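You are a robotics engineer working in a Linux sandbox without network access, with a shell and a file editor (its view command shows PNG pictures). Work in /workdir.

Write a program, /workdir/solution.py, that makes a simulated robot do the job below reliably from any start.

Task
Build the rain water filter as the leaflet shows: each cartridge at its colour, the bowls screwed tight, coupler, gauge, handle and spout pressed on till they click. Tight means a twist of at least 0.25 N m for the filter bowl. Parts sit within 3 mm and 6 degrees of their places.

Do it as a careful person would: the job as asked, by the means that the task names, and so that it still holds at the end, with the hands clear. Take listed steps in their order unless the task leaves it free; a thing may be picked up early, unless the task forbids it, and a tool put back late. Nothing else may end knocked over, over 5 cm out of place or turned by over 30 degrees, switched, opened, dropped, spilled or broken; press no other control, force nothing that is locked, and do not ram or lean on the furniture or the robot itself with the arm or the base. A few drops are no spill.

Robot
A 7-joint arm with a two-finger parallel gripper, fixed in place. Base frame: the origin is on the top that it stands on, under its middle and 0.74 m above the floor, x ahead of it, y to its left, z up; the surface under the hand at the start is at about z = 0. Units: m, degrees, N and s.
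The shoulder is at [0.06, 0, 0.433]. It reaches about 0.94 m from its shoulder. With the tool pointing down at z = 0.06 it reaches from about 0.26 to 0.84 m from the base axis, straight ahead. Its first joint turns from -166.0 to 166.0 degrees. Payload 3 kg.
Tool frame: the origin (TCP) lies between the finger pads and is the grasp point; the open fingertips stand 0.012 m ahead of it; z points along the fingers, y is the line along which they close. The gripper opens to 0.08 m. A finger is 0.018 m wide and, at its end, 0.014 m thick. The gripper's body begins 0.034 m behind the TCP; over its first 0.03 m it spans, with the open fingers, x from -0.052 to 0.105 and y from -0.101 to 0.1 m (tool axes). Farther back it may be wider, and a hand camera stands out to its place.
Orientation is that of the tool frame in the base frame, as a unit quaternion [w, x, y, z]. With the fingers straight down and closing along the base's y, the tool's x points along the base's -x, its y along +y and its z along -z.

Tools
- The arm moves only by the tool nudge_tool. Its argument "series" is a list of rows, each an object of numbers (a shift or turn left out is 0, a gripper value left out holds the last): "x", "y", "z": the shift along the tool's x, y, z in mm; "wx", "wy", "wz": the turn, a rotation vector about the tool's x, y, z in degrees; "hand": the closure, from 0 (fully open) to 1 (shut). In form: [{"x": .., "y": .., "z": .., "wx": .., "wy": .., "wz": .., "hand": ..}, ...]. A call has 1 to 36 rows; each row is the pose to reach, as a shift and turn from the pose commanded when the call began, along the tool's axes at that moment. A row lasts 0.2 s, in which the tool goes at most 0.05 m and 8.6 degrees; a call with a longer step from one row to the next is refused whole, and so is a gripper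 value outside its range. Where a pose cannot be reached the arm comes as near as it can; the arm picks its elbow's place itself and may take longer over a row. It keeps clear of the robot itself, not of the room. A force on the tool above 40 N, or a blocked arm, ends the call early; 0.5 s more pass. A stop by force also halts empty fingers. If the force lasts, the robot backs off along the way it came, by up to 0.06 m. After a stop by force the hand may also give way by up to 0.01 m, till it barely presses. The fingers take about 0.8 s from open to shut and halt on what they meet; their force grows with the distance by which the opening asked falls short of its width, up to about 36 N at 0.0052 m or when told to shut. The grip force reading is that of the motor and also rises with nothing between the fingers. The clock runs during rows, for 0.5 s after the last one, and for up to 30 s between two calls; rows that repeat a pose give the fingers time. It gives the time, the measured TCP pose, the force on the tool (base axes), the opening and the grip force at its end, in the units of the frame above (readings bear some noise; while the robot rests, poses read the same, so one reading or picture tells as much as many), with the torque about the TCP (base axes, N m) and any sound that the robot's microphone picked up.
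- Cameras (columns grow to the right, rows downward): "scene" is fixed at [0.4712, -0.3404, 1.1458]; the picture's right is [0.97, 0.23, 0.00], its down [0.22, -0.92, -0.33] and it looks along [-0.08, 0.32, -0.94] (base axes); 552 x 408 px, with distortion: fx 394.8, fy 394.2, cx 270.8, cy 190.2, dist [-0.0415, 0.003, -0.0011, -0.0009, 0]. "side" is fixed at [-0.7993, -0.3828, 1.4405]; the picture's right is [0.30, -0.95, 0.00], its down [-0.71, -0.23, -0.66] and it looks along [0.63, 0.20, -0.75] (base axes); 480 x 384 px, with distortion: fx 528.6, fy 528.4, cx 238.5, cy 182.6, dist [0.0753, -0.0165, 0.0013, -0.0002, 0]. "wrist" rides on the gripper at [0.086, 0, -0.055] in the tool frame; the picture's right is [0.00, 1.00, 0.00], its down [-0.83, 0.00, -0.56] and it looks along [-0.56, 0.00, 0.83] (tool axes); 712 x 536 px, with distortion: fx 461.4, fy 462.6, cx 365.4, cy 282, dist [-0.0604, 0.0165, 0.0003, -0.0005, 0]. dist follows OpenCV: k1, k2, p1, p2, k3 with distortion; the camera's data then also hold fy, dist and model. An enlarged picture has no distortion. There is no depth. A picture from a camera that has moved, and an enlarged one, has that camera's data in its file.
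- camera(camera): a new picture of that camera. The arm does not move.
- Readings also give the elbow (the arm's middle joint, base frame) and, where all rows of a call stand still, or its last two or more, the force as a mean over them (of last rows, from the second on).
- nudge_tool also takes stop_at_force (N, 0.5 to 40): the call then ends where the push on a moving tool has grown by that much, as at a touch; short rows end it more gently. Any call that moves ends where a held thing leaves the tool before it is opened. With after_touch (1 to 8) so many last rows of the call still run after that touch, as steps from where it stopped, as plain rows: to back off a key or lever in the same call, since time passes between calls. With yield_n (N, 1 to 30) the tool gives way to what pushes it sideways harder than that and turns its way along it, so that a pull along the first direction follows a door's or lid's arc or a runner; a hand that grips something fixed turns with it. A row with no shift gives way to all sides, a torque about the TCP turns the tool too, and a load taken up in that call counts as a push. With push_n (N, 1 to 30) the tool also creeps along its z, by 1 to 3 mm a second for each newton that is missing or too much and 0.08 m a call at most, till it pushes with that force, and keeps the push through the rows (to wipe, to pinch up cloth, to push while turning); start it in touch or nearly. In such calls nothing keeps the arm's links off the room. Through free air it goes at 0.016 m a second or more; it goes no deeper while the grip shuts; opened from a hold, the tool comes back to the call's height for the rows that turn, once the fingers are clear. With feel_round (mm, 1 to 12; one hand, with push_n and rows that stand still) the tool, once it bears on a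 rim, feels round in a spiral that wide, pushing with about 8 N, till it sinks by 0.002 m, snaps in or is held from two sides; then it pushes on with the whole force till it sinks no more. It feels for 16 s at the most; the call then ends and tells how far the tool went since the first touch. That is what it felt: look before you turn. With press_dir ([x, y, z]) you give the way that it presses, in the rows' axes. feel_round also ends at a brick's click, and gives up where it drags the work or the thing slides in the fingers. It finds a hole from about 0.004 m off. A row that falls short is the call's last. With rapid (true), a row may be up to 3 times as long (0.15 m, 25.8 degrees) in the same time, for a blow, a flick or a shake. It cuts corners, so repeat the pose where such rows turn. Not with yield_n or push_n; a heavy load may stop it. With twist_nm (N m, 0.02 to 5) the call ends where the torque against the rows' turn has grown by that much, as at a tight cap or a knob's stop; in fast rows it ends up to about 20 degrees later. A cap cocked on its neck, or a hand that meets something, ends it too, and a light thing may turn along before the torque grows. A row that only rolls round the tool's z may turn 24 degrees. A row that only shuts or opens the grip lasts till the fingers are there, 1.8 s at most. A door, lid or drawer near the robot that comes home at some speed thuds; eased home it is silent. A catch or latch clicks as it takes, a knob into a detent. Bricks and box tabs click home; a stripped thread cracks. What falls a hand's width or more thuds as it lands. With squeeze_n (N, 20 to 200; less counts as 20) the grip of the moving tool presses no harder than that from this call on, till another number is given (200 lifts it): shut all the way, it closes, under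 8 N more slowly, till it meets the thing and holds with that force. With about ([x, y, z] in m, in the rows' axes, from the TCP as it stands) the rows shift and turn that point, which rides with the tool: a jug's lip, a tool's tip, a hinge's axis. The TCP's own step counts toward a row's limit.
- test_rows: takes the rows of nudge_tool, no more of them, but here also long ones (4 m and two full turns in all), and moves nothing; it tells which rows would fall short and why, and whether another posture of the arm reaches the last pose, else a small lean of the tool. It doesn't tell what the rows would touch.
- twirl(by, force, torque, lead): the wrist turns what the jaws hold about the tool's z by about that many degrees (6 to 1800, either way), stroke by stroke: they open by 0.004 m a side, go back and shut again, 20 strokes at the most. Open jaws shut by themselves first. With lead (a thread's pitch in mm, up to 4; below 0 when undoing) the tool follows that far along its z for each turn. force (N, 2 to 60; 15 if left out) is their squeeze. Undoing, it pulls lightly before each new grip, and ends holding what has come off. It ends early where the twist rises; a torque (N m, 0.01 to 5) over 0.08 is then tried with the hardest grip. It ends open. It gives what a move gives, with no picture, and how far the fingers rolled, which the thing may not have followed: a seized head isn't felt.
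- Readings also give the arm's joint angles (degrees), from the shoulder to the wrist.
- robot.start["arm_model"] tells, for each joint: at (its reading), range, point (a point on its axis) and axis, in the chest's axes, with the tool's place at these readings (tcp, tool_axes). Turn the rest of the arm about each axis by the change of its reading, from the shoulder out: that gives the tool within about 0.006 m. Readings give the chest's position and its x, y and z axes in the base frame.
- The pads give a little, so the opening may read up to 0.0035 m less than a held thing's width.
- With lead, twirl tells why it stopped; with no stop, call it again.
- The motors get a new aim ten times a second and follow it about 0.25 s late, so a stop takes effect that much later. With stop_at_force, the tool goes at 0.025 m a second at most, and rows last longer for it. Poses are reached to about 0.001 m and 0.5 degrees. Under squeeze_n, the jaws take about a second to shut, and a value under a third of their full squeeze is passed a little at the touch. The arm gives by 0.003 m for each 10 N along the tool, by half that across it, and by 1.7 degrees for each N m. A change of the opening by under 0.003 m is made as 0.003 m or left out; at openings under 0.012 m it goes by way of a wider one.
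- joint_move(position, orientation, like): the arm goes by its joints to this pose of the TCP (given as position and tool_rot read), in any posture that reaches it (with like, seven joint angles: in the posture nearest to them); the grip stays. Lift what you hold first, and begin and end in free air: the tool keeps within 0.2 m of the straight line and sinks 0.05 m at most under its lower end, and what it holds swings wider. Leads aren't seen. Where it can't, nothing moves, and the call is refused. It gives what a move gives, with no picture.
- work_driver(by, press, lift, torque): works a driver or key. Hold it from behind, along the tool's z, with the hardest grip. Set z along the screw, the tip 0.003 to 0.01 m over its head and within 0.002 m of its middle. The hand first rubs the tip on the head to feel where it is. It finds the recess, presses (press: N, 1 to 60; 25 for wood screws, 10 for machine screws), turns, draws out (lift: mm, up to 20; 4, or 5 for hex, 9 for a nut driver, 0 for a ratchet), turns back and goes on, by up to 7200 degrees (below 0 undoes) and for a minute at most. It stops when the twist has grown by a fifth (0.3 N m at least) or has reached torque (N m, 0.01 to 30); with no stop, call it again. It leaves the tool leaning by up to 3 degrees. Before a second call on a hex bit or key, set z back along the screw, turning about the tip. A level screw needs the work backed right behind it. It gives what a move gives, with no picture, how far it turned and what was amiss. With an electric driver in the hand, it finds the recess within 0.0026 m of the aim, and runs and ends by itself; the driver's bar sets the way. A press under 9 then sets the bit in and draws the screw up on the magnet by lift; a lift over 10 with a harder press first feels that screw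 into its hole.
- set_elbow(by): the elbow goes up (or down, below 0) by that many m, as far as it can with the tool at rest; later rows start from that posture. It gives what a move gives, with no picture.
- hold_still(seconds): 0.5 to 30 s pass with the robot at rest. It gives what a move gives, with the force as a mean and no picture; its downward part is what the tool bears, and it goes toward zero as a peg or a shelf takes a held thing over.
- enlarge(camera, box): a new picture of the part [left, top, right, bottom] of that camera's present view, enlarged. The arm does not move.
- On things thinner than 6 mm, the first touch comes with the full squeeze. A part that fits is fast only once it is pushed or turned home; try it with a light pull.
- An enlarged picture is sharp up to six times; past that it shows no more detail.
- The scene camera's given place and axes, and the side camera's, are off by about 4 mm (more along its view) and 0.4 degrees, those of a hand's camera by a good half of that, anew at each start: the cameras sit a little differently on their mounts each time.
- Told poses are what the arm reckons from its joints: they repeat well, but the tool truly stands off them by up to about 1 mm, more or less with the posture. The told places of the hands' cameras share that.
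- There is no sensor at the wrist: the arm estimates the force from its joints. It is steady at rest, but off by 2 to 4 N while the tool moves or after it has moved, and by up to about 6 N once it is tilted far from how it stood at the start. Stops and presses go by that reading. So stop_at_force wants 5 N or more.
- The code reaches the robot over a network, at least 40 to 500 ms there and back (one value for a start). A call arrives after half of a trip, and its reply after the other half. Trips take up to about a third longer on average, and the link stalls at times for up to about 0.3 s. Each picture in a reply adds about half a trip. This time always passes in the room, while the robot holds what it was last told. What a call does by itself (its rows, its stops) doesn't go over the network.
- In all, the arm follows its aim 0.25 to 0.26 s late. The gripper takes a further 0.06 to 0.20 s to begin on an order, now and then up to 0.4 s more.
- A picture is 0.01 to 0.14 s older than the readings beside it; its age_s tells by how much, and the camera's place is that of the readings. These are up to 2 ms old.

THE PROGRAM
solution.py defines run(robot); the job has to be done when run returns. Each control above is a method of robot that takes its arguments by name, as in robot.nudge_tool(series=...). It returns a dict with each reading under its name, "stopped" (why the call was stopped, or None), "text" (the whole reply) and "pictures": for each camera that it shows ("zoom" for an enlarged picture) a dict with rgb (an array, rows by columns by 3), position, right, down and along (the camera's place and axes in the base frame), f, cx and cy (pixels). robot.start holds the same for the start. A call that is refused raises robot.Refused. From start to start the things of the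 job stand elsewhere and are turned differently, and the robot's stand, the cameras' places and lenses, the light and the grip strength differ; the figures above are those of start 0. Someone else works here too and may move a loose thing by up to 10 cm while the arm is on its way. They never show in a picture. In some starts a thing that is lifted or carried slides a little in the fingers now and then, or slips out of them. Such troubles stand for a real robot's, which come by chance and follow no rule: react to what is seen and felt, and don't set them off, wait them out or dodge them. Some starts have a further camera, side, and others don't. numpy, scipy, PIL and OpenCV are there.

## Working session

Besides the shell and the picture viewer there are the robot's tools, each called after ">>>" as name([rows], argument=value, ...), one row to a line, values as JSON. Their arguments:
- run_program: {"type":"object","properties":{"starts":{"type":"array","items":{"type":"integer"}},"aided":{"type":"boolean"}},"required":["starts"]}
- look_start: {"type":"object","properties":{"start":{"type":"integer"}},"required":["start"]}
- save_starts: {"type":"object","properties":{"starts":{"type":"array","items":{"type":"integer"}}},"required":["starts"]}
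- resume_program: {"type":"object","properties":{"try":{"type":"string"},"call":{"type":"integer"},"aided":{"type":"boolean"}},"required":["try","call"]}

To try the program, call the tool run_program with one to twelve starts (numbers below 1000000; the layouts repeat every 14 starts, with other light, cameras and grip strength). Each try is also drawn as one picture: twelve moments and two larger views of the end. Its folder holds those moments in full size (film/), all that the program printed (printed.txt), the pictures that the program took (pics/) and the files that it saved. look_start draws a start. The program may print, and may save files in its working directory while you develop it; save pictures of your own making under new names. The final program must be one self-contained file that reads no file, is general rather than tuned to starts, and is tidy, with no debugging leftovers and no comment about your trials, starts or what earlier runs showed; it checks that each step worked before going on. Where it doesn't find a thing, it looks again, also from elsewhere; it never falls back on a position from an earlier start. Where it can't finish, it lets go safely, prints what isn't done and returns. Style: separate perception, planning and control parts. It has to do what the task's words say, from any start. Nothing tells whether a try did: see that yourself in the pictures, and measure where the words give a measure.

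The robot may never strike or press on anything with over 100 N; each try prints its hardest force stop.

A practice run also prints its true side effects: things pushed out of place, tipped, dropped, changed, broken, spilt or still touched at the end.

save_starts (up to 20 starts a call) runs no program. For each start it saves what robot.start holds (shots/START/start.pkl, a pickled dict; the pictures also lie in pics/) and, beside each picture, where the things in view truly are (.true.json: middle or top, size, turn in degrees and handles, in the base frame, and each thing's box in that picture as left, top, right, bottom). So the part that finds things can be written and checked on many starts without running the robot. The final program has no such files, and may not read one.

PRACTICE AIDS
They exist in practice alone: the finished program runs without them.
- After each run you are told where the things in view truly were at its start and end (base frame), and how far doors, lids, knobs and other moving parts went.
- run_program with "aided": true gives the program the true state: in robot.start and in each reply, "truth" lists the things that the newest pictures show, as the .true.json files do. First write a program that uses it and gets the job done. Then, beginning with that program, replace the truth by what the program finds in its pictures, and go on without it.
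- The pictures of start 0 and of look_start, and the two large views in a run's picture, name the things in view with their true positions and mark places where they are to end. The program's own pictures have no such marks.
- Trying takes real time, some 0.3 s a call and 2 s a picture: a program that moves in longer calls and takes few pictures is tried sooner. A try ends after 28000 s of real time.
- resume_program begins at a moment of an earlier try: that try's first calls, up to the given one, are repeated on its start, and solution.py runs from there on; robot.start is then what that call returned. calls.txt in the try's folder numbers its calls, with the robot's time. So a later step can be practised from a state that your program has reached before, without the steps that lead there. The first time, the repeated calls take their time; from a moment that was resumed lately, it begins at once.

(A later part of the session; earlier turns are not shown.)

>>> run_program(starts=[42,43,44,45,46,48,49,50,51,52,53,54])

```text
start 42: the program did not end by itself; ended at 59 s after 31 calls; force stops 0; side effects: none; picture: runs/036_start42/film.png
truly, at the start (base frame, m): bowl seal middle [0.58, 0.041, 0.018], turned -145.0 degrees; mesh cartridge middle [0.751, 0.2, 0.045], turned -179.0 degrees; cartridge plug middle [0.172, 0.025, 0.014], turned -131.0 degrees; bowl seal middle [0.502, -0.014, 0.018], turned -145.0 degrees; sediment cartridge middle [0.682, 0.086, 0.045], turned -41.0 degrees; cartridge plug middle [0.335, -0.185, 0.014], turned -76.0 degrees; bowl seal middle [0.424, -0.068, 0.018], turned -145.0 degrees; carbon cartridge middle [0.525, 0.295, 0.045], turned -40.0 degrees; cartridge plug middle [0.15, -0.371, 0.014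], turned -161.0 degrees; filter bowl middle [0.616, 0.222, 0.065], turned -173.0 degrees; filter bowl middle [0.732, 0.352, 0.029], turned -59.0 degrees; filter bowl middle [0.881, 0.241, 0.029], turned -100.0 degrees; hose coupler middle [0.22, -0.177, 0.062], turned -131.0 degrees; pressure gauge middle [0.133, -0.183, 0.028], turned -131.0 degrees; tap handle middle [0.092, -0.23, 0.041], turned -131.0 degrees; swan neck spout middle [0.12, -0.293, 0.085], turned -41.0 degrees
truly, at the end (base frame, m): bowl seal middle [0.58, 0.041, 0.018], turned -145.0 degrees; mesh cartridge middle [0.751, 0.2, 0.045], turned -179.0 degrees; cartridge plug middle [0.172, 0.025, 0.014], turned -131.0 degrees; bowl seal middle [0.502, -0.014, 0.018], turned -145.0 degrees; sediment cartridge middle [0.682, 0.086, 0.045], turned -41.0 degrees; cartridge plug middle [0.335, -0.185, 0.014], turned -76.0 degrees; bowl seal middle [0.424, -0.068, 0.018], turned -145.0 degrees; carbon cartridge middle [0.525, 0.295, 0.045], turned -40.0 degrees; cartridge plug middle [0.15, -0.371, 0.014], turned -161.0 degrees; inlet strainer middle [0.091, -0.385, 0.014], turned -139.0 degrees; filter bowl middle [0.616, 0.222, 0.065], turned -173.0 degrees; filter bowl middle [0.732, 0.352, 0.029], turned -59.0 degrees; filter bowl middle [0.881, 0.241, 0.029], turned -100.0 degrees; hose coupler middle [0.22, -0.177, 0.062], turned -131.0 degrees; pressure gauge middle [0.133, -0.183, 0.028], turned -131.0 degrees; tap handle middle [0.092, -0.23, 0.041], turned -131.0 degrees

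start 43: the program ran to its end; ended at 1684 s after 748 calls; force stops 0; side effects: none; picture: runs/036_start43/film.png
truly, at the start (base frame, m): bowl seal middle [0.349, 0.503, 0.018], turned -94.0 degrees; mesh cartridge middle [0.167, 0.605, 0.045], turned -71.0 degrees; cartridge plug middle [0.355, 0.248, 0.014], turned -13.0 degrees; bowl seal middle [0.342, 0.408, 0.018], turned -94.0 degrees; sediment cartridge middle [0.298, 0.592, 0.045], turned -62.0 degrees; cartridge plug middle [0.363, 0.091, 0.014], turned 152.0 degrees; bowl seal middle [0.334, 0.313, 0.018], turned -94.0 degrees; carbon cartridge middle [-0.02, 0.485, 0.045], turned -132.0 degrees; cartridge plug middle [0.402, 0.019, 0.014], turned 93.0 degrees; inlet strainer middle [0.361, -0.076, 0.014], turned -115.0 degrees; filter bowl middle [0.094, 0.733, 0.029], turned 69.0 degrees; filter bowl middle [0.246, 0.826, 0.029], turned -115.0 degrees; filter bowl middle [0.304, 0.687, 0.065], turned -68.0 degrees; hose coupler middle [0.296, -0.029, 0.062], turned -90.0 degrees; pressure gauge middle [0.234, -0.09, 0.028], turned -90.0 degrees; tap handle middle [0.234, -0.152, 0.041], turned -90.0 degrees
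truly, at the end (base frame, m): bowl seal middle [0.215, 0.416, 0.042], turned 8.0 degrees; mesh cartridge middle [0.215, 0.414, 0.103], turned -92.0 degrees; cartridge plug middle [0.215, 0.225, 0.152], turned 48.0 degrees; bowl seal middle [0.216, 0.32, 0.042], turned 94.0 degrees; sediment cartridge middle [0.215, 0.32, 0.103], turned -11.0 degrees; cartridge plug middle [0.215, 0.32, 0.152], turned -162.0 degrees; bowl seal middle [0.214, 0.224, 0.042], turned 94.0 degrees; carbon cartridge middle [0.215, 0.225, 0.103], turned 173.0 degrees; cartridge plug middle [0.216, 0.415, 0.152], turned -65.0 degrees; inlet strainer middle [0.243, 0.5, 0.076], turned -37.0 degrees; filter bowl middle [0.215, 0.32, 0.11], turned -160.0 degrees; filter bowl middle [0.215, 0.415, 0.11], turned -107.0 degrees; filter bowl middle [0.215, 0.225, 0.11], turned -101.0 degrees; hose coupler middle [0.243, 0.5, 0.087], turned -17.0 degrees; pressure gauge middle [0.187, 0.5, 0.061], turned -92.0 degrees; tap handle middle [0.245, 0.152, 0.068], turned -90.0 degrees
The filter is built.

start 44: the program did not end by itself; ended at 81 s after 37 calls; force stops 0; side effects: none; picture: runs/036_start44/film.png
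truly, at the start (base frame, m): bowl seal middle [0.364, 0.267, 0.018], turned -100.0 degrees; mesh cartridge middle [0.254, 0.526, 0.045], turned -7.0 degrees; cartridge plug middle [0.141, -0.165, 0.014], turned -84.0 degrees; bowl seal middle [0.348, 0.173, 0.018], turned -100.0 degrees; sediment cartridge middle [0.321, 0.373, 0.045], turned 5.0 degrees; cartridge plug middle [0.408, -0.076, 0.014], turned 98.0 degrees; bowl seal middle [0.332, 0.08, 0.018], turned -100.0 degrees; carbon cartridge middle [0.026, 0.282, 0.045], turned -175.0 degrees; cartridge plug middle [0.059, -0.336, 0.029], turned -97.0 degrees; inlet strainer middle [0.4, -0.227, 0.014], turned 30.0 degrees; filter bowl middle [-0.033, 0.404, 0.029], turned -8.0 degrees; filter bowl middle [0.089, 0.565, 0.029], turned 86.0 degrees; filter bowl middle [0.346, 0.571, 0.029], turned 78.0 degrees; hose coupler middle [0.197, -0.228, 0.062], turned -97.0 degrees; pressure gauge middle [0.128, -0.282, 0.028], turned -97.0 degrees; tap handle middle [0.12, -0.343, 0.041], turned -97.0 degrees
truly, at the end (base frame, m): bowl seal middle [0.364, 0.267, 0.018], turned -100.0 degrees; mesh cartridge middle [0.254, 0.526, 0.045], turned -7.0 degrees; cartridge plug middle [0.141, -0.165, 0.014], turned -84.0 degrees; bowl seal middle [0.348, 0.173, 0.018], turned -100.0 degrees; sediment cartridge middle [0.321, 0.373, 0.045], turned 5.0 degrees; cartridge plug middle [0.408, -0.076, 0.014], turned 98.0 degrees; bowl seal middle [0.332, 0.08, 0.018], turned -100.0 degrees; carbon cartridge middle [0.026, 0.282, 0.045], turned -175.0 degrees; cartridge plug middle [0.059, -0.336, 0.029], turned -97.0 degrees; inlet strainer middle [0.4, -0.227, 0.014], turned 30.0 degrees; filter bowl middle [-0.033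, 0.404, 0.029], turned -8.0 degrees; filter bowl middle [0.089, 0.565, 0.029], turned 86.0 degrees; filter bowl middle [0.346, 0.571, 0.029], turned 78.0 degrees; hose coupler middle [0.197, -0.228, 0.062], turned -97.0 degrees; pressure gauge middle [0.128, -0.282, 0.028], turned -97.0 degrees; tap handle middle [0.12, -0.343, 0.041], turned -97.0 degrees

start 45: the program ran to its end; ended at 2275 s after 968 calls; force stops 1, the hardest at 43 N; side effects: wf spout is still touched; picture: runs/036_start45/film.png
truly, at the start (base frame, m): bowl seal middle [0.347, 0.209, 0.018], turned -92.0 degrees; mesh cartridge middle [0.306, 0.388, 0.045], turned 124.0 degrees; cartridge plug middle [0.237, -0.136, 0.014], turned 172.0 degrees; bowl seal middle [0.344, 0.114, 0.018], turned -92.0 degrees; sediment cartridge middle [0.303, 0.494, 0.045], turned -170.0 degrees; cartridge plug middle [0.407, -0.221, 0.014], turned -176.0 degrees; bowl seal middle [0.341, 0.019, 0.018], turned -92.0 degrees; carbon cartridge middle [0.136, 0.398, 0.045], turned 122.0 degrees; cartridge plug middle [0.363, -0.344, 0.014], turned -120.0 degrees; inlet strainer middle [0.318, -0.068, 0.014], turned 28.0 degrees; filter bowl middle [-0.034, 0.501, 0.029], turned 101.0 degrees; filter bowl middle [0.206, 0.481, 0.065], turned -69.0 degrees; filter bowl middle [0.251, 0.637, 0.029], turned 51.0 degrees; hose coupler middle [0.231, -0.242, 0.062], turned -111.0 degrees; pressure gauge middle [0.151, -0.279, 0.028], turned -111.0 degrees; tap handle middle [0.13, -0.337, 0.041], turned -111.0 degrees
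truly, at the end (base frame, m): bowl seal middle [0.214, 0.214, 0.042], turned -113.0 degrees; mesh cartridge middle [0.215, 0.215, 0.103], turned 165.0 degrees; cartridge plug middle [0.216, 0.025, 0.154], turned -79.0 degrees; bowl seal middle [0.215, 0.121, 0.042], turned -54.0 degrees; sediment cartridge middle [0.214, 0.12, 0.103], turned -164.0 degrees; cartridge plug middle [0.214, 0.215, 0.152], turned -120.0 degrees; bowl seal middle [0.214, 0.025, 0.042], turned 12.0 degrees; carbon cartridge middle [0.215, 0.025, 0.103], turned -42.0 degrees; cartridge plug middle [0.214, 0.12, 0.152], turned -49.0 degrees; inlet strainer middle [0.242, 0.3, 0.076], turned 97.0 degrees; filter bowl middle [0.215, 0.12, 0.11], turned -138.0 degrees; filter bowl middle [0.215, 0.025, 0.11], turned 23.0 degrees; filter bowl middle [0.215, 0.215, 0.11], turned -122.0 degrees; hose coupler middle [0.243, 0.3, 0.087], turned 22.0 degrees; pressure gauge middle [0.187, 0.3, 0.061], turned -91.0 degrees; swan neck spout middle [0.182, -0.102, 0.2], turned -61.0 degrees
seal 1: it has slipped out of the fingers
plug 2: it is not where it was
plug 2: it has shifted in the fingers
plug 2: it lies otherwise than it seemed
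spout: something is in the way
spout: something is in the way
spout: something is in the way
spout: there is no way to put it down
spout: there is no way to put it down
handle: there is no way to put it down
handle: there is no way to put it down
handle: there is no way to put it down
handle: there is no way to put it down
handle: there is no way to put it down
spout: there is no way to put it down
spout: there is no way to put it down
spout: there is no way to put it down
spout: there is no way to put it down
spout: there is no way to put it down
handle: there is no way to put it down
handle: there is no way to put it down
handle: there is no way to put it down
handle: there is no way to put it down
handle: there is no way to put it down
spout: there is no way to put it down
spout: there is no way to put it down
putting down: there is no way to put it down
putting down: there is no way to put it down
putting down: there is no way to put it down
Not done: spout, handle

start 46: the program did not end by itself; ended at 77 s after 33 calls; force stops 0; side effects: none; picture: runs/036_start46/film.png
truly, at the start (base frame, m): bowl seal middle [0.512, 0.045, 0.018], turned -135.0 degrees; mesh cartridge middle [0.575, 0.121, 0.045], turned -112.0 degrees; cartridge plug middle [0.322, -0.165, 0.014], turned 64.0 degrees; bowl seal middle [0.445, -0.023, 0.018], turned -135.0 degrees; sediment cartridge middle [0.628, 0.212, 0.045], turned -161.0 degrees; cartridge plug middle [0.239, 0.068, 0.014], turned -138.0 degrees; bowl seal middle [0.378, -0.09, 0.018], turned -135.0 degrees; carbon cartridge middle [0.479, 0.328, 0.045], turned 58.0 degrees; cartridge plug middle [0.181, 0.027, 0.014], turned 85.0 degrees; inlet strainer middle [0.451, -0.133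, 0.014], turned 86.0 degrees; filter bowl middle [0.586, 0.452, 0.029], turned -118.0 degrees; filter bowl middle [0.657, 0.328, 0.065], turned -110.0 degrees; filter bowl middle [0.771, 0.4, 0.029], turned 101.0 degrees; hose coupler middle [0.245, -0.241, 0.062], turned -140.0 degrees; pressure gauge middle [0.157, -0.234, 0.028], turned -140.0 degrees; tap handle middle [0.11, -0.274, 0.041], turned -140.0 degrees
truly, at the end (base frame, m): bowl seal middle [0.512, 0.045, 0.018], turned -135.0 degrees; mesh cartridge middle [0.575, 0.121, 0.045], turned -112.0 degrees; cartridge plug middle [0.322, -0.165, 0.014], turned 64.0 degrees; bowl seal middle [0.445, -0.023, 0.018], turned -135.0 degrees; sediment cartridge middle [0.628, 0.212, 0.045], turned -161.0 degrees; cartridge plug middle [0.239, 0.068, 0.014], turned -138.0 degrees; bowl seal middle [0.378, -0.09, 0.018], turned -135.0 degrees; carbon cartridge middle [0.479, 0.328, 0.045], turned 58.0 degrees; cartridge plug middle [0.181, 0.027, 0.014], turned 85.0 degrees; inlet strainer middle [0.451, -0.133, 0.014], turned 86.0 degrees; filter bowl middle [0.586, 0.452, 0.029], turned -118.0 degrees; filter bowl middle [0.657, 0.328, 0.065], turned -110.0 degrees; filter bowl middle [0.771, 0.4, 0.029], turned 101.0 degrees; hose coupler middle [0.245, -0.241, 0.062], turned -140.0 degrees; pressure gauge middle [0.157, -0.234, 0.028], turned -140.0 degrees; tap handle middle [0.11, -0.274, 0.041], turned -140.0 degrees

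start 48: the program ran to its end; ended at 1115 s after 499 calls; force stops 0; side effects: none; picture: runs/036_start48/film.png
truly, at the start (base frame, m): bowl seal middle [0.562, 0.024, 0.018], turned -133.0 degrees; mesh cartridge middle [0.625, 0.231, 0.045], turned -170.0 degrees; cartridge plug middle [0.181, -0.069, 0.014], turned 37.0 degrees; bowl seal middle [0.497, -0.045, 0.018], turned -133.0 degrees; sediment cartridge middle [0.665, 0.082, 0.045], turned -135.0 degrees; cartridge plug middle [0.19, 0.04, 0.014], turned 16.0 degrees; bowl seal middle [0.432, -0.115, 0.018], turned -133.0 degrees; carbon cartridge middle [0.449, 0.361, 0.045], turned 93.0 degrees; cartridge plug middle [0.24, -0.124, 0.014], turned -30.0 degrees; inlet strainer middle [0.264, -0.221, 0.01], turned 169.0 degrees; filter bowl middle [0.698, 0.402, 0.029], turned -143.0 degrees; filter bowl middle [0.811, 0.355, 0.029], turned 74.0 degrees; filter bowl middle [0.769, 0.193, 0.029], turned 158.0 degrees; hose coupler middle [0.187, -0.246, 0.062], turned -144.0 degrees; pressure gauge middle [0.1, -0.232, 0.028], turned -144.0 degrees; tap handle middle [0.05, -0.269, 0.041], turned -144.0 degrees
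truly, at the end (base frame, m): bowl seal middle [0.446, 0.141, 0.042], turned 30.0 degrees; mesh cartridge middle [0.445, 0.141, 0.103], turned 164.0 degrees; cartridge plug middle [0.215, -0.118, 0.014], turned 40.0 degrees; bowl seal middle [0.378, 0.075, 0.042], turned -16.0 degrees; sediment cartridge middle [0.378, 0.074, 0.103], turned -89.0 degrees; cartridge plug middle [0.311, 0.007, 0.152], turned 155.0 degrees; bowl seal middle [0.31, 0.006, 0.042], turned 20.0 degrees; carbon cartridge middle [0.311, 0.008, 0.103], turned 66.0 degrees; cartridge plug middle [0.377, 0.075, 0.152], turned 21.0 degrees; inlet strainer middle [0.264, -0.221, 0.01], turned 169.0 degrees; filter bowl middle [0.698, 0.402, 0.029], turned -143.0 degrees; filter bowl middle [0.811, 0.355, 0.029], turned 74.0 degrees; filter bowl middle [0.769, 0.193, 0.029], turned 158.0 degrees; hose coupler middle [0.3, -0.44, 0.037], turned 161.0 degrees; pressure gauge middle [0.1, -0.232, 0.028], turned -144.0 degrees; tap handle middle [0.05, -0.269, 0.041], turned -144.0 degrees
plug 2: it lies otherwise than it seemed
plug 2: it had to be drawn into the open first
plug 2: it lies otherwise than it seemed
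plug 1: the hand cannot get at it
plug 1: the hand cannot get at it
plug 1: the hand cannot get at it
plug 1: the hand cannot get at it
plug 1: the hand cannot get at it
plug 1: the hand cannot get at it
plug 1: the hand cannot get at it
plug 1: the hand cannot get at it
plug 1: the hand cannot get at it
plug 1: the hand cannot get at it
plug 1: the hand cannot get at it
plug 1: the hand cannot get at it
Not done: plug 1, bowl 1, bowl 2, bowl 3, strainer, coupler, gauge, spout, handle

start 49: the program ran to its end; ended at 2105 s after 900 calls; force stops 1, the hardest at 41 N; side effects: none; picture: runs/036_start49/film.png
truly, at the start (base frame, m): bowl seal middle [0.349, 0.141, 0.018], turned -95.0 degrees; mesh cartridge middle [0.287, 0.466, 0.045], turned 130.0 degrees; cartridge plug middle [0.414, -0.208, 0.014], turned -113.0 degrees; bowl seal middle [0.34, 0.046, 0.018], turned -95.0 degrees; sediment cartridge middle [0.211, 0.435, 0.045], turned -147.0 degrees; cartridge plug middle [0.247, -0.123, 0.014], turned 128.0 degrees; bowl seal middle [0.331, -0.049, 0.018], turned -95.0 degrees; carbon cartridge middle [0.076, 0.329, 0.045], turned 131.0 degrees; cartridge plug middle [0.368, -0.322, 0.014], turned 23.0 degrees; inlet strainer middle [0.254, -0.31, 0.014], turned -175.0 degrees; filter bowl middle [0.041, 0.484, 0.029], turned -150.0 degrees; filter bowl middle [0.211, 0.583, 0.029], turned 49.0 degrees; filter bowl middle [0.439, 0.414, 0.065], turned -102.0 degrees; hose coupler middle [0.232, -0.246, 0.062], turned -111.0 degrees; pressure gauge middle [0.152, -0.283, 0.028], turned -111.0 degrees; tap handle middle [0.13, -0.341, 0.041], turned -111.0 degrees
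truly, at the end (base frame, m): bowl seal middle [0.215, 0.12, 0.042], turned -54.0 degrees; mesh cartridge middle [0.215, 0.215, 0.103], turned 118.0 degrees; cartridge plug middle [0.215, 0.12, 0.152], turned -31.0 degrees; bowl seal middle [0.214, 0.025, 0.042], turned -50.0 degrees; sediment cartridge middle [0.214, 0.12, 0.103], turned 130.0 degrees; cartridge plug middle [0.215, 0.025, 0.152], turned -178.0 degrees; bowl seal middle [0.215, 0.215, 0.042], turned 35.0 degrees; carbon cartridge middle [0.216, 0.025, 0.103], turned 42.0 degrees; cartridge plug middle [0.215, 0.215, 0.152], turned 109.0 degrees; filter bowl middle [0.215, 0.12, 0.11], turned -138.0 degrees; filter bowl middle [0.215, 0.215, 0.11], turned -112.0 degrees; filter bowl middle [0.215, 0.025, 0.11], turned 12.0 degrees; hose coupler middle [0.243, 0.3, 0.087], turned 32.0 degrees; pressure gauge middle [0.187, 0.3, 0.061], turned -90.0 degrees; tap handle middle [0.245, -0.048, 0.068], turned -90.0 degrees; swan neck spout middle [0.165, -0.073, 0.123], turned -65.0 degrees
seal 1: it is not yet home
bowl 1: the arm stopped on its way: the held thing left the tool; the commanded pose is now the measured one
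The filter is built.

start 50: the program did not end by itself; ended at 78 s after 38 calls; force stops 0; side effects: none; picture: runs/036_start50/film.png
truly, at the start (base frame, m): bowl seal middle [0.562, 0.02, 0.018], turned -149.0 degrees; mesh cartridge middle [0.572, 0.278, 0.045], turned 39.0 degrees; cartridge plug middle [0.29, 0.102, 0.014], turned 114.0 degrees; bowl seal middle [0.481, -0.029, 0.018], turned -149.0 degrees; sediment cartridge middle [0.63, 0.134, 0.045], turned 3.0 degrees; cartridge plug middle [0.279, -0.153, 0.014], turned -95.0 degrees; bowl seal middle [0.4, -0.079, 0.018], turned -149.0 degrees; carbon cartridge middle [0.446, 0.296, 0.045], turned -101.0 degrees; cartridge plug middle [0.187, 0.006, 0.014], turned 4.0 degrees; inlet strainer middle [0.31, -0.27, 0.014], turned 57.0 degrees; filter bowl middle [0.68, 0.491, 0.029], turned 120.0 degrees; filter bowl middle [0.619, 0.348, 0.029], turned -54.0 degrees; filter bowl middle [0.758, 0.25, 0.029], turned -98.0 degrees; hose coupler middle [0.207, -0.205, 0.062], turned -122.0 degrees; pressure gauge middle [0.121, -0.224, 0.028], turned -122.0 degrees; tap handle middle [0.088, -0.277, 0.041], turned -122.0 degrees
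truly, at the end (base frame, m): bowl seal middle [0.562, 0.02, 0.018], turned -149.0 degrees; mesh cartridge middle [0.572, 0.278, 0.045], turned 39.0 degrees; cartridge plug middle [0.29, 0.102, 0.014], turned 114.0 degrees; bowl seal middle [0.481, -0.029, 0.018], turned -149.0 degrees; sediment cartridge middle [0.63, 0.134, 0.045], turned 3.0 degrees; cartridge plug middle [0.279, -0.153, 0.014], turned -95.0 degrees; bowl seal middle [0.4, -0.079, 0.018], turned -149.0 degrees; carbon cartridge middle [0.446, 0.296, 0.045], turned -101.0 degrees; cartridge plug middle [0.187, 0.006, 0.014], turned 4.0 degrees; inlet strainer middle [0.31, -0.27, 0.014], turned 57.0 degrees; filter bowl middle [0.68, 0.491, 0.029], turned 120.0 degrees; filter bowl middle [0.619, 0.348, 0.029], turned -54.0 degrees; filter bowl middle [0.758, 0.25, 0.029], turned -98.0 degrees; hose coupler middle [0.207, -0.205, 0.062], turned -122.0 degrees; pressure gauge middle [0.121, -0.224, 0.028], turned -122.0 degrees; tap handle middle [0.088, -0.277, 0.041], turned -122.0 degrees

start 51: the program did not end by itself; ended at 68 s after 37 calls; force stops 0; side effects: none; picture: runs/036_start51/film.png
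truly, at the start (base frame, m): bowl seal middle [0.341, 0.239, 0.018], turned -91.0 degrees; mesh cartridge middle [0.263, 0.363, 0.045], turned 11.0 degrees; cartridge plug middle [0.246, -0.135, 0.014], turned -38.0 degrees; bowl seal middle [0.339, 0.144, 0.018], turned -91.0 degrees; sediment cartridge middle [0.369, 0.357, 0.045], turned -34.0 degrees; cartridge plug middle [0.316, -0.219, 0.014], turned -169.0 degrees; bowl seal middle [0.337, 0.049, 0.018], turned -91.0 degrees; carbon cartridge middle [0.117, 0.332, 0.045], turned -1.0 degrees; cartridge plug middle [0.408, -0.263, 0.014], turned 11.0 degrees; inlet strainer middle [0.353, -0.116, 0.014], turned 116.0 degrees; filter bowl middle [0.08, 0.605, 0.029], turned 18.0 degrees; filter bowl middle [0.233, 0.498, 0.029], turned 80.0 degrees; filter bowl middle [0.417, 0.566, 0.029], turned 147.0 degrees; hose coupler middle [0.261, -0.226, 0.062], turned -100.0 degrees; pressure gauge middle [0.19, -0.277, 0.028], turned -100.0 degrees; tap handle middle [0.179, -0.338, 0.041], turned -100.0 degrees
truly, at the end (base frame, m): bowl seal middle [0.341, 0.239, 0.018], turned -91.0 degrees; mesh cartridge middle [0.263, 0.363, 0.045], turned 11.0 degrees; cartridge plug middle [0.246, -0.135, 0.014], turned -38.0 degrees; bowl seal middle [0.339, 0.144, 0.018], turned -91.0 degrees; sediment cartridge middle [0.369, 0.357, 0.045], turned -34.0 degrees; cartridge plug middle [0.316, -0.219, 0.014], turned -169.0 degrees; bowl seal middle [0.337, 0.049, 0.018], turned -91.0 degrees; carbon cartridge middle [0.117, 0.332, 0.045], turned -1.0 degrees; cartridge plug middle [0.408, -0.263, 0.014], turned 11.0 degrees; inlet strainer middle [0.353, -0.116, 0.014], turned 116.0 degrees; filter bowl middle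 [0.08, 0.605, 0.029], turned 18.0 degrees; filter bowl middle [0.233, 0.498, 0.029], turned 80.0 degrees; filter bowl middle [0.417, 0.566, 0.029], turned 147.0 degrees; hose coupler middle [0.261, -0.226, 0.062], turned -100.0 degrees; pressure gauge middle [0.19, -0.277, 0.028], turned -100.0 degrees; seal rest middle [0.339, 0.144, 0.008], turned -91.0 degrees

start 52: the program ran to its end; ended at 1695 s after 780 calls; force stops 1, the hardest at 47 N; side effects: none; picture: runs/036_start52/film.png
truly, at the start (base frame, m): bowl seal middle [0.572, -0.323, 0.018], turned -175.0 degrees; mesh cartridge middle [0.804, -0.217, 0.045], turned -153.0 degrees; cartridge plug middle [0.178, -0.409, 0.014], turned -122.0 degrees; bowl seal middle [0.477, -0.332, 0.018], turned -175.0 degrees; sediment cartridge middle [0.675, -0.319, 0.045], turned 11.0 degrees; cartridge plug middle [0.189, -0.175, 0.014], turned 118.0 degrees; bowl seal middle [0.383, -0.341, 0.018], turned -175.0 degrees; carbon cartridge middle [0.685, -0.086, 0.045], turned 172.0 degrees; cartridge plug middle [0.225, -0.301, 0.014], turned -7.0 degrees; inlet strainer middle [0.313, -0.349, 0.014], turned -127.0 degrees; filter bowl middle [0.879, -0.114, 0.029], turned -29.0 degrees; filter bowl middle [0.889, -0.3, 0.065], turned -161.0 degrees; filter bowl middle [0.806, -0.347, 0.029], turned 119.0 degrees; hose coupler middle [0.128, -0.277, 0.062], turned -177.0 degrees; pressure gauge middle [0.063, -0.218, 0.028], turned -177.0 degrees; tap handle middle [0.001, -0.221, 0.041], turned -177.0 degrees
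truly, at the end (base frame, m): bowl seal middle [0.566, -0.215, 0.042], turned -170.0 degrees; mesh cartridge middle [0.564, -0.215, 0.103], turned -79.0 degrees; cartridge plug middle [0.565, -0.215, 0.152], turned -70.0 degrees; bowl seal middle [0.47, -0.215, 0.042], turned 10.0 degrees; sediment cartridge middle [0.469, -0.215, 0.103], turned -87.0 degrees; cartridge plug middle [0.469, -0.215, 0.152], turned -101.0 degrees; bowl seal middle [0.375, -0.215, 0.042], turned -142.0 degrees; carbon cartridge middle [0.375, -0.215, 0.103], turned 139.0 degrees; cartridge plug middle [0.375, -0.216, 0.152], turned -140.0 degrees; inlet strainer middle [0.649, -0.243, 0.076], turned 55.0 degrees; filter bowl middle [0.47, -0.215, 0.11], turned 141.0 degrees; filter bowl middle [0.565, -0.215, 0.11], turned 176.0 degrees; filter bowl middle [0.375, -0.215, 0.11], turned 87.0 degrees; hose coupler middle [0.65, -0.243, 0.087], turned -139.0 degrees; pressure gauge middle [0.65, -0.187, 0.061], turned 180.0 degrees; tap handle middle [0.302, -0.245, 0.068], turned -180.0 degrees
plug 2: it is not where it was
The filter is built.

start 53: the program ran to its end; ended at 1410 s after 700 calls; force stops 19, the hardest at 132 N; side effects: none; picture: runs/036_start53/film.png
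truly, at the start (base frame, m): bowl seal middle [0.598, 0.113, 0.018], turned -133.0 degrees; mesh cartridge middle [0.678, 0.21, 0.045], turned 88.0 degrees; cartridge plug middle [0.319, -0.26, 0.014], turned 119.0 degrees; bowl seal middle [0.533, 0.043, 0.018], turned -133.0 degrees; sediment cartridge middle [0.724, 0.343, 0.045], turned -31.0 degrees; cartridge plug middle [0.227, -0.035, 0.014], turned -122.0 degrees; bowl seal middle [0.469, -0.026, 0.018], turned -133.0 degrees; carbon cartridge middle [0.609, 0.38, 0.045], turned 42.0 degrees; cartridge plug middle [0.26, 0.122, 0.014], turned -76.0 degrees; inlet strainer middle [0.424, -0.194, 0.014], turned 100.0 degrees; filter bowl middle [0.55, 0.475, 0.029], turned 154.0 degrees; filter bowl middle [0.798, 0.412, 0.029], turned -45.0 degrees; filter bowl middle [0.864, 0.273, 0.029], turned 77.0 degrees; hose coupler middle [0.294, -0.127, 0.062], turned -111.0 degrees; pressure gauge middle [0.214, -0.163, 0.028], turned -111.0 degrees; tap handle middle [0.192, -0.221, 0.041], turned -111.0 degrees
truly, at the end (base frame, m): 
rom after the stop); the commanded pose is now the measured one
bowl 1: the arm stopped on its way: the force on the tool passed its limit at 49 N (the readings are from after the stop); the commanded pose is now the measured one
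bowl 1: the arm stopped on its way: the force on the tool passed its limit at 49 N (the readings are from after the stop); the commanded pose is now the measured one
bowl 1: the arm stopped on its way: the force on the tool passed its limit at 48 N (the readings are from after the stop); the commanded pose is now the measured one
bowl 1: the arm stopped on its way: the force on the tool passed its limit at 49 N (the readings are from after the stop); the commanded pose is now the measured one
bowl 1: the arm stopped on its way: the force on the tool passed its limit at 50 N (the readings are from after the stop); the commanded pose is now the measured one
bowl 2: the arm stopped on its way: the force on the tool passed its limit at 47 N (the readings are from after the stop); the commanded pose is now the measured one
bowl 2: the arm stopped on its way: the force on the tool passed its limit at 132 N (the readings are from after the stop); the commanded pose is now the measured one
bowl 2: the hand cannot get at it
bowl 2: the arm stopped on its way: the force on the tool passed its limit at 48 N (the readings are from after the stop); the commanded pose is now the measured one
bowl 2: the arm stopped on its way: the force on the tool passed its limit at 53 N (the readings are from after the stop); the commanded pose is now the measured one
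bowl 1: the arm stopped on its way: the force on the tool passed its limit at 49 N (the readings are from after the stop); the commanded pose is now the measured one
bowl 1: the arm stopped on its way: the force on the tool passed its limit at 54 N (the readings are from after the stop); the commanded pose is now the measured one
bowl 1: the arm stopped on its way: the force on the tool passed its limit at 49 N (the readings are from after the stop); the commanded pose is now the measured one
bowl 1: the arm stopped on its way: the force on the tool passed its limit at 66 N (the readings are from after the stop); the commanded pose is now the measured one
bowl 1: the arm stopped on its way: the held thing left the tool; the commanded pose is now the measured one
bowl 2: the hand cannot get at it
bowl 2: the hand cannot get at it
Not done: bowl 1, bowl 2, strainer, coupler, gauge, spout, handle

start 54: the program ran to its end; ended at 873 s after 404 calls; force stops 0; side effects: none; picture: runs/036_start54/film.png
truly, at the start (base frame, m): bowl seal middle [0.526, 0.025, 0.018], turned -133.0 degrees; mesh cartridge middle [0.671, 0.273, 0.045], turned -76.0 degrees; cartridge plug middle [0.297, -0.154, 0.014], turned 68.0 degrees; bowl seal middle [0.462, -0.045, 0.018], turned -133.0 degrees; sediment cartridge middle [0.672, 0.164, 0.045], turned 163.0 degrees; cartridge plug middle [0.263, 0.098, 0.014], turned 125.0 degrees; bowl seal middle [0.398, -0.115, 0.018], turned -133.0 degrees; carbon cartridge middle [0.535, 0.329, 0.045], turned -47.0 degrees; cartridge plug middle [0.168, -0.072, 0.014], turned -92.0 degrees; inlet strainer middle [0.211, -0.322, 0.014], turned 118.0 degrees; filter bowl middle [0.607, 0.469, 0.029], turned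 148.0 degrees; filter bowl middle [0.781, 0.413, 0.029], turned -53.0 degrees; filter bowl middle [0.829, 0.252, 0.029], turned -159.0 degrees; hose coupler middle [0.222, -0.201, 0.062], turned -135.0 degrees; pressure gauge middle [0.134, -0.201, 0.028], turned -135.0 degrees; tap handle middle [0.091, -0.245, 0.041], turned -135.0 degrees
truly, at the end (base frame, m): bowl seal middle [0.446, 0.142, 0.042], turned 29.0 degrees; mesh cartridge middle [0.446, 0.142, 0.103], turned -43.0 degrees; cartridge plug middle [0.378, 0.075, 0.152], turned 81.0 degrees; bowl seal middle [0.379, 0.074, 0.042], turned 44.0 degrees; sediment cartridge middle [0.378, 0.074, 0.103], turned -141.0 degrees; cartridge plug middle [0.31, 0.008, 0.152], turned 23.0 degrees; bowl seal middle [0.311, 0.007, 0.042], turned -128.0 degrees; carbon cartridge middle [0.31, 0.007, 0.103], turned -41.0 degrees; cartridge plug middle [0.168, -0.072, 0.014], turned -92.0 degrees; inlet strainer middle [0.211, -0.322, 0.014], turned 118.0 degrees; filter bowl middle [0.607, 0.469, 0.029], turned 148.0 degrees; filter bowl middle [0.781, 0.413, 0.029], turned -53.0 degrees; filter bowl middle [0.829, 0.252, 0.029], turned -159.0 degrees; hose coupler middle [0.222, -0.201, 0.062], turned -135.0 degrees; pressure gauge middle [0.134, -0.201, 0.028], turned -135.0 degrees; tap handle middle [0.091, -0.245, 0.041], turned -135.0 degrees
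plug 2: it lies otherwise than it seemed
plug 2: the hand cannot get at it
plug 2: the hand cannot get at it
plug 2: it lies otherwise than it seemed
plug 1: the hand cannot get at it
plug 1: the hand cannot get at it
plug 1: the hand cannot get at it
plug 1: the hand cannot get at it
plug 1: the hand cannot get at it
plug 1: the hand cannot get at it
plug 1: the hand cannot get at it
plug 1: the hand cannot get at it
plug 1: the hand cannot get at it
plug 1: the hand cannot get at it
plug 1: the hand cannot get at it
plug 1: the hand cannot get at it
Not done: plug 1, bowl 1, bowl 2, bowl 3, strainer, coupler, gauge, spout, handle
```

```bash
cd /workdir; free -m; nproc; wc -l src/*.py; ls runs | tail -30; dmesg 2>/dev/null | tail -5
```

```text
               total        used        free      shared  buff/cache   available
Mem:            3984         353        3502          13         354        3631
Swap:              0           0           0
2
   220 src/a_geometry.py
   224 src/b_solids.py
   203 src/c_kit.py
   114 src/d_view.py
   136 src/e_fit.py
   184 src/f_find.py
   281 src/g_scene.py
   498 src/h_plan.py
   136 src/i_hand.py
   308 src/j_work.py
   275 src/k_job.py
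  2579 total
020_start26
021_start16
022_start16
023_start10
024_start10
025_start5
026_start5
027_start5
028_start5
029_start5
030_start27
030_start28
030_start30
031_start30
032_start30
033_start28
034_start28
035_start31
036_start42
036_start43
036_start44
036_start45
036_start46
036_start48
036_start49
036_start50
036_start51
036_start52
036_start53
036_start54
```

```bash
cd /workdir; for s in 42 44 46 50 51; do echo == $s; ls runs/036_start$s; tail -3 runs/036_start$s/log.txt; tail -3 runs/036_start$s/printed.txt; tail -2 runs/036_start$s/calls.txt | cut -c1-200; done; cat /sys/fs/cgroup/memory.max /sys/fs/cgroup/memory.events /sys/fs/cgroup/memory.peak 2>/dev/null
```

```text
== 42
calls.pkl
calls.txt
film
film.png
log.txt
looks.pkl
pics
printed.txt
solution.py
state_0000.pkl
   0    0 ===== survey
  31  118 calibrate [ 0.8 -0.4 -0.9] [-0.3 -0.1  0.1] manifold [ 0.3773  0.0733 -0.    ] 44.94
30 58.4 s joint_move
31 58.5 s enlarge
== 44
calls.pkl
calls.txt
film
film.png
log.txt
looks.pkl
pics
printed.txt
solution.py
state_0000.pkl
  37  163 study seal [348. 173.  18.] doubt False shade 0.00
  37  163 study seal [364. 267.  18.] doubt False shade 0.00
  37  204 study coupler [ 198. -228.   61.] doubt False shade 0.00
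36 80.1 s joint_move
37 80.5 s enlarge
== 46
calls.pkl
calls.txt
film
film.png
log.txt
looks.pkl
pics
printed.txt
solution.py
state_0000.pkl
  33  214 study bowl [657. 327.  65.] doubt False shade 0.00
  33  214 study bowl [769. 399.  29.] doubt False shade 0.00
  33  214 study bowl [584. 451.  29.] doubt True shade 0.00
32 75.9 s joint_move
33 76.4 s enlarge
== 50
calls.pkl
calls.txt
film
film.png
log.txt
looks.pkl
pics
printed.txt
solution.py
state_0000.pkl
  38  151 calibrate [-2.5  1.  -1.5] [ 0.   0.2 -0.1] manifold [ 0.3773  0.0743 -0.    ] 45.03
  38  161 study bowl [755. 251.  29.] doubt False shade 0.00
  38  161 study bowl [617. 349.  30.] doubt False shade 0.00
37 77.9 s joint_move
38 78.1 s enlarge
== 51
calls.pkl
calls.txt
film
film.png
log.txt
looks.pkl
pics
printed.txt
solution.py
state_0000.pkl
  37  207 study bowl [232. 499.  29.] doubt False shade 0.00
  37  207 study bowl [417. 567.  29.] doubt False shade 0.00
  37  207 study bowl [ 80. 607.  29.] doubt False shade 0.00
36 68.0 s joint_move
37 68.0 s enlarge
```

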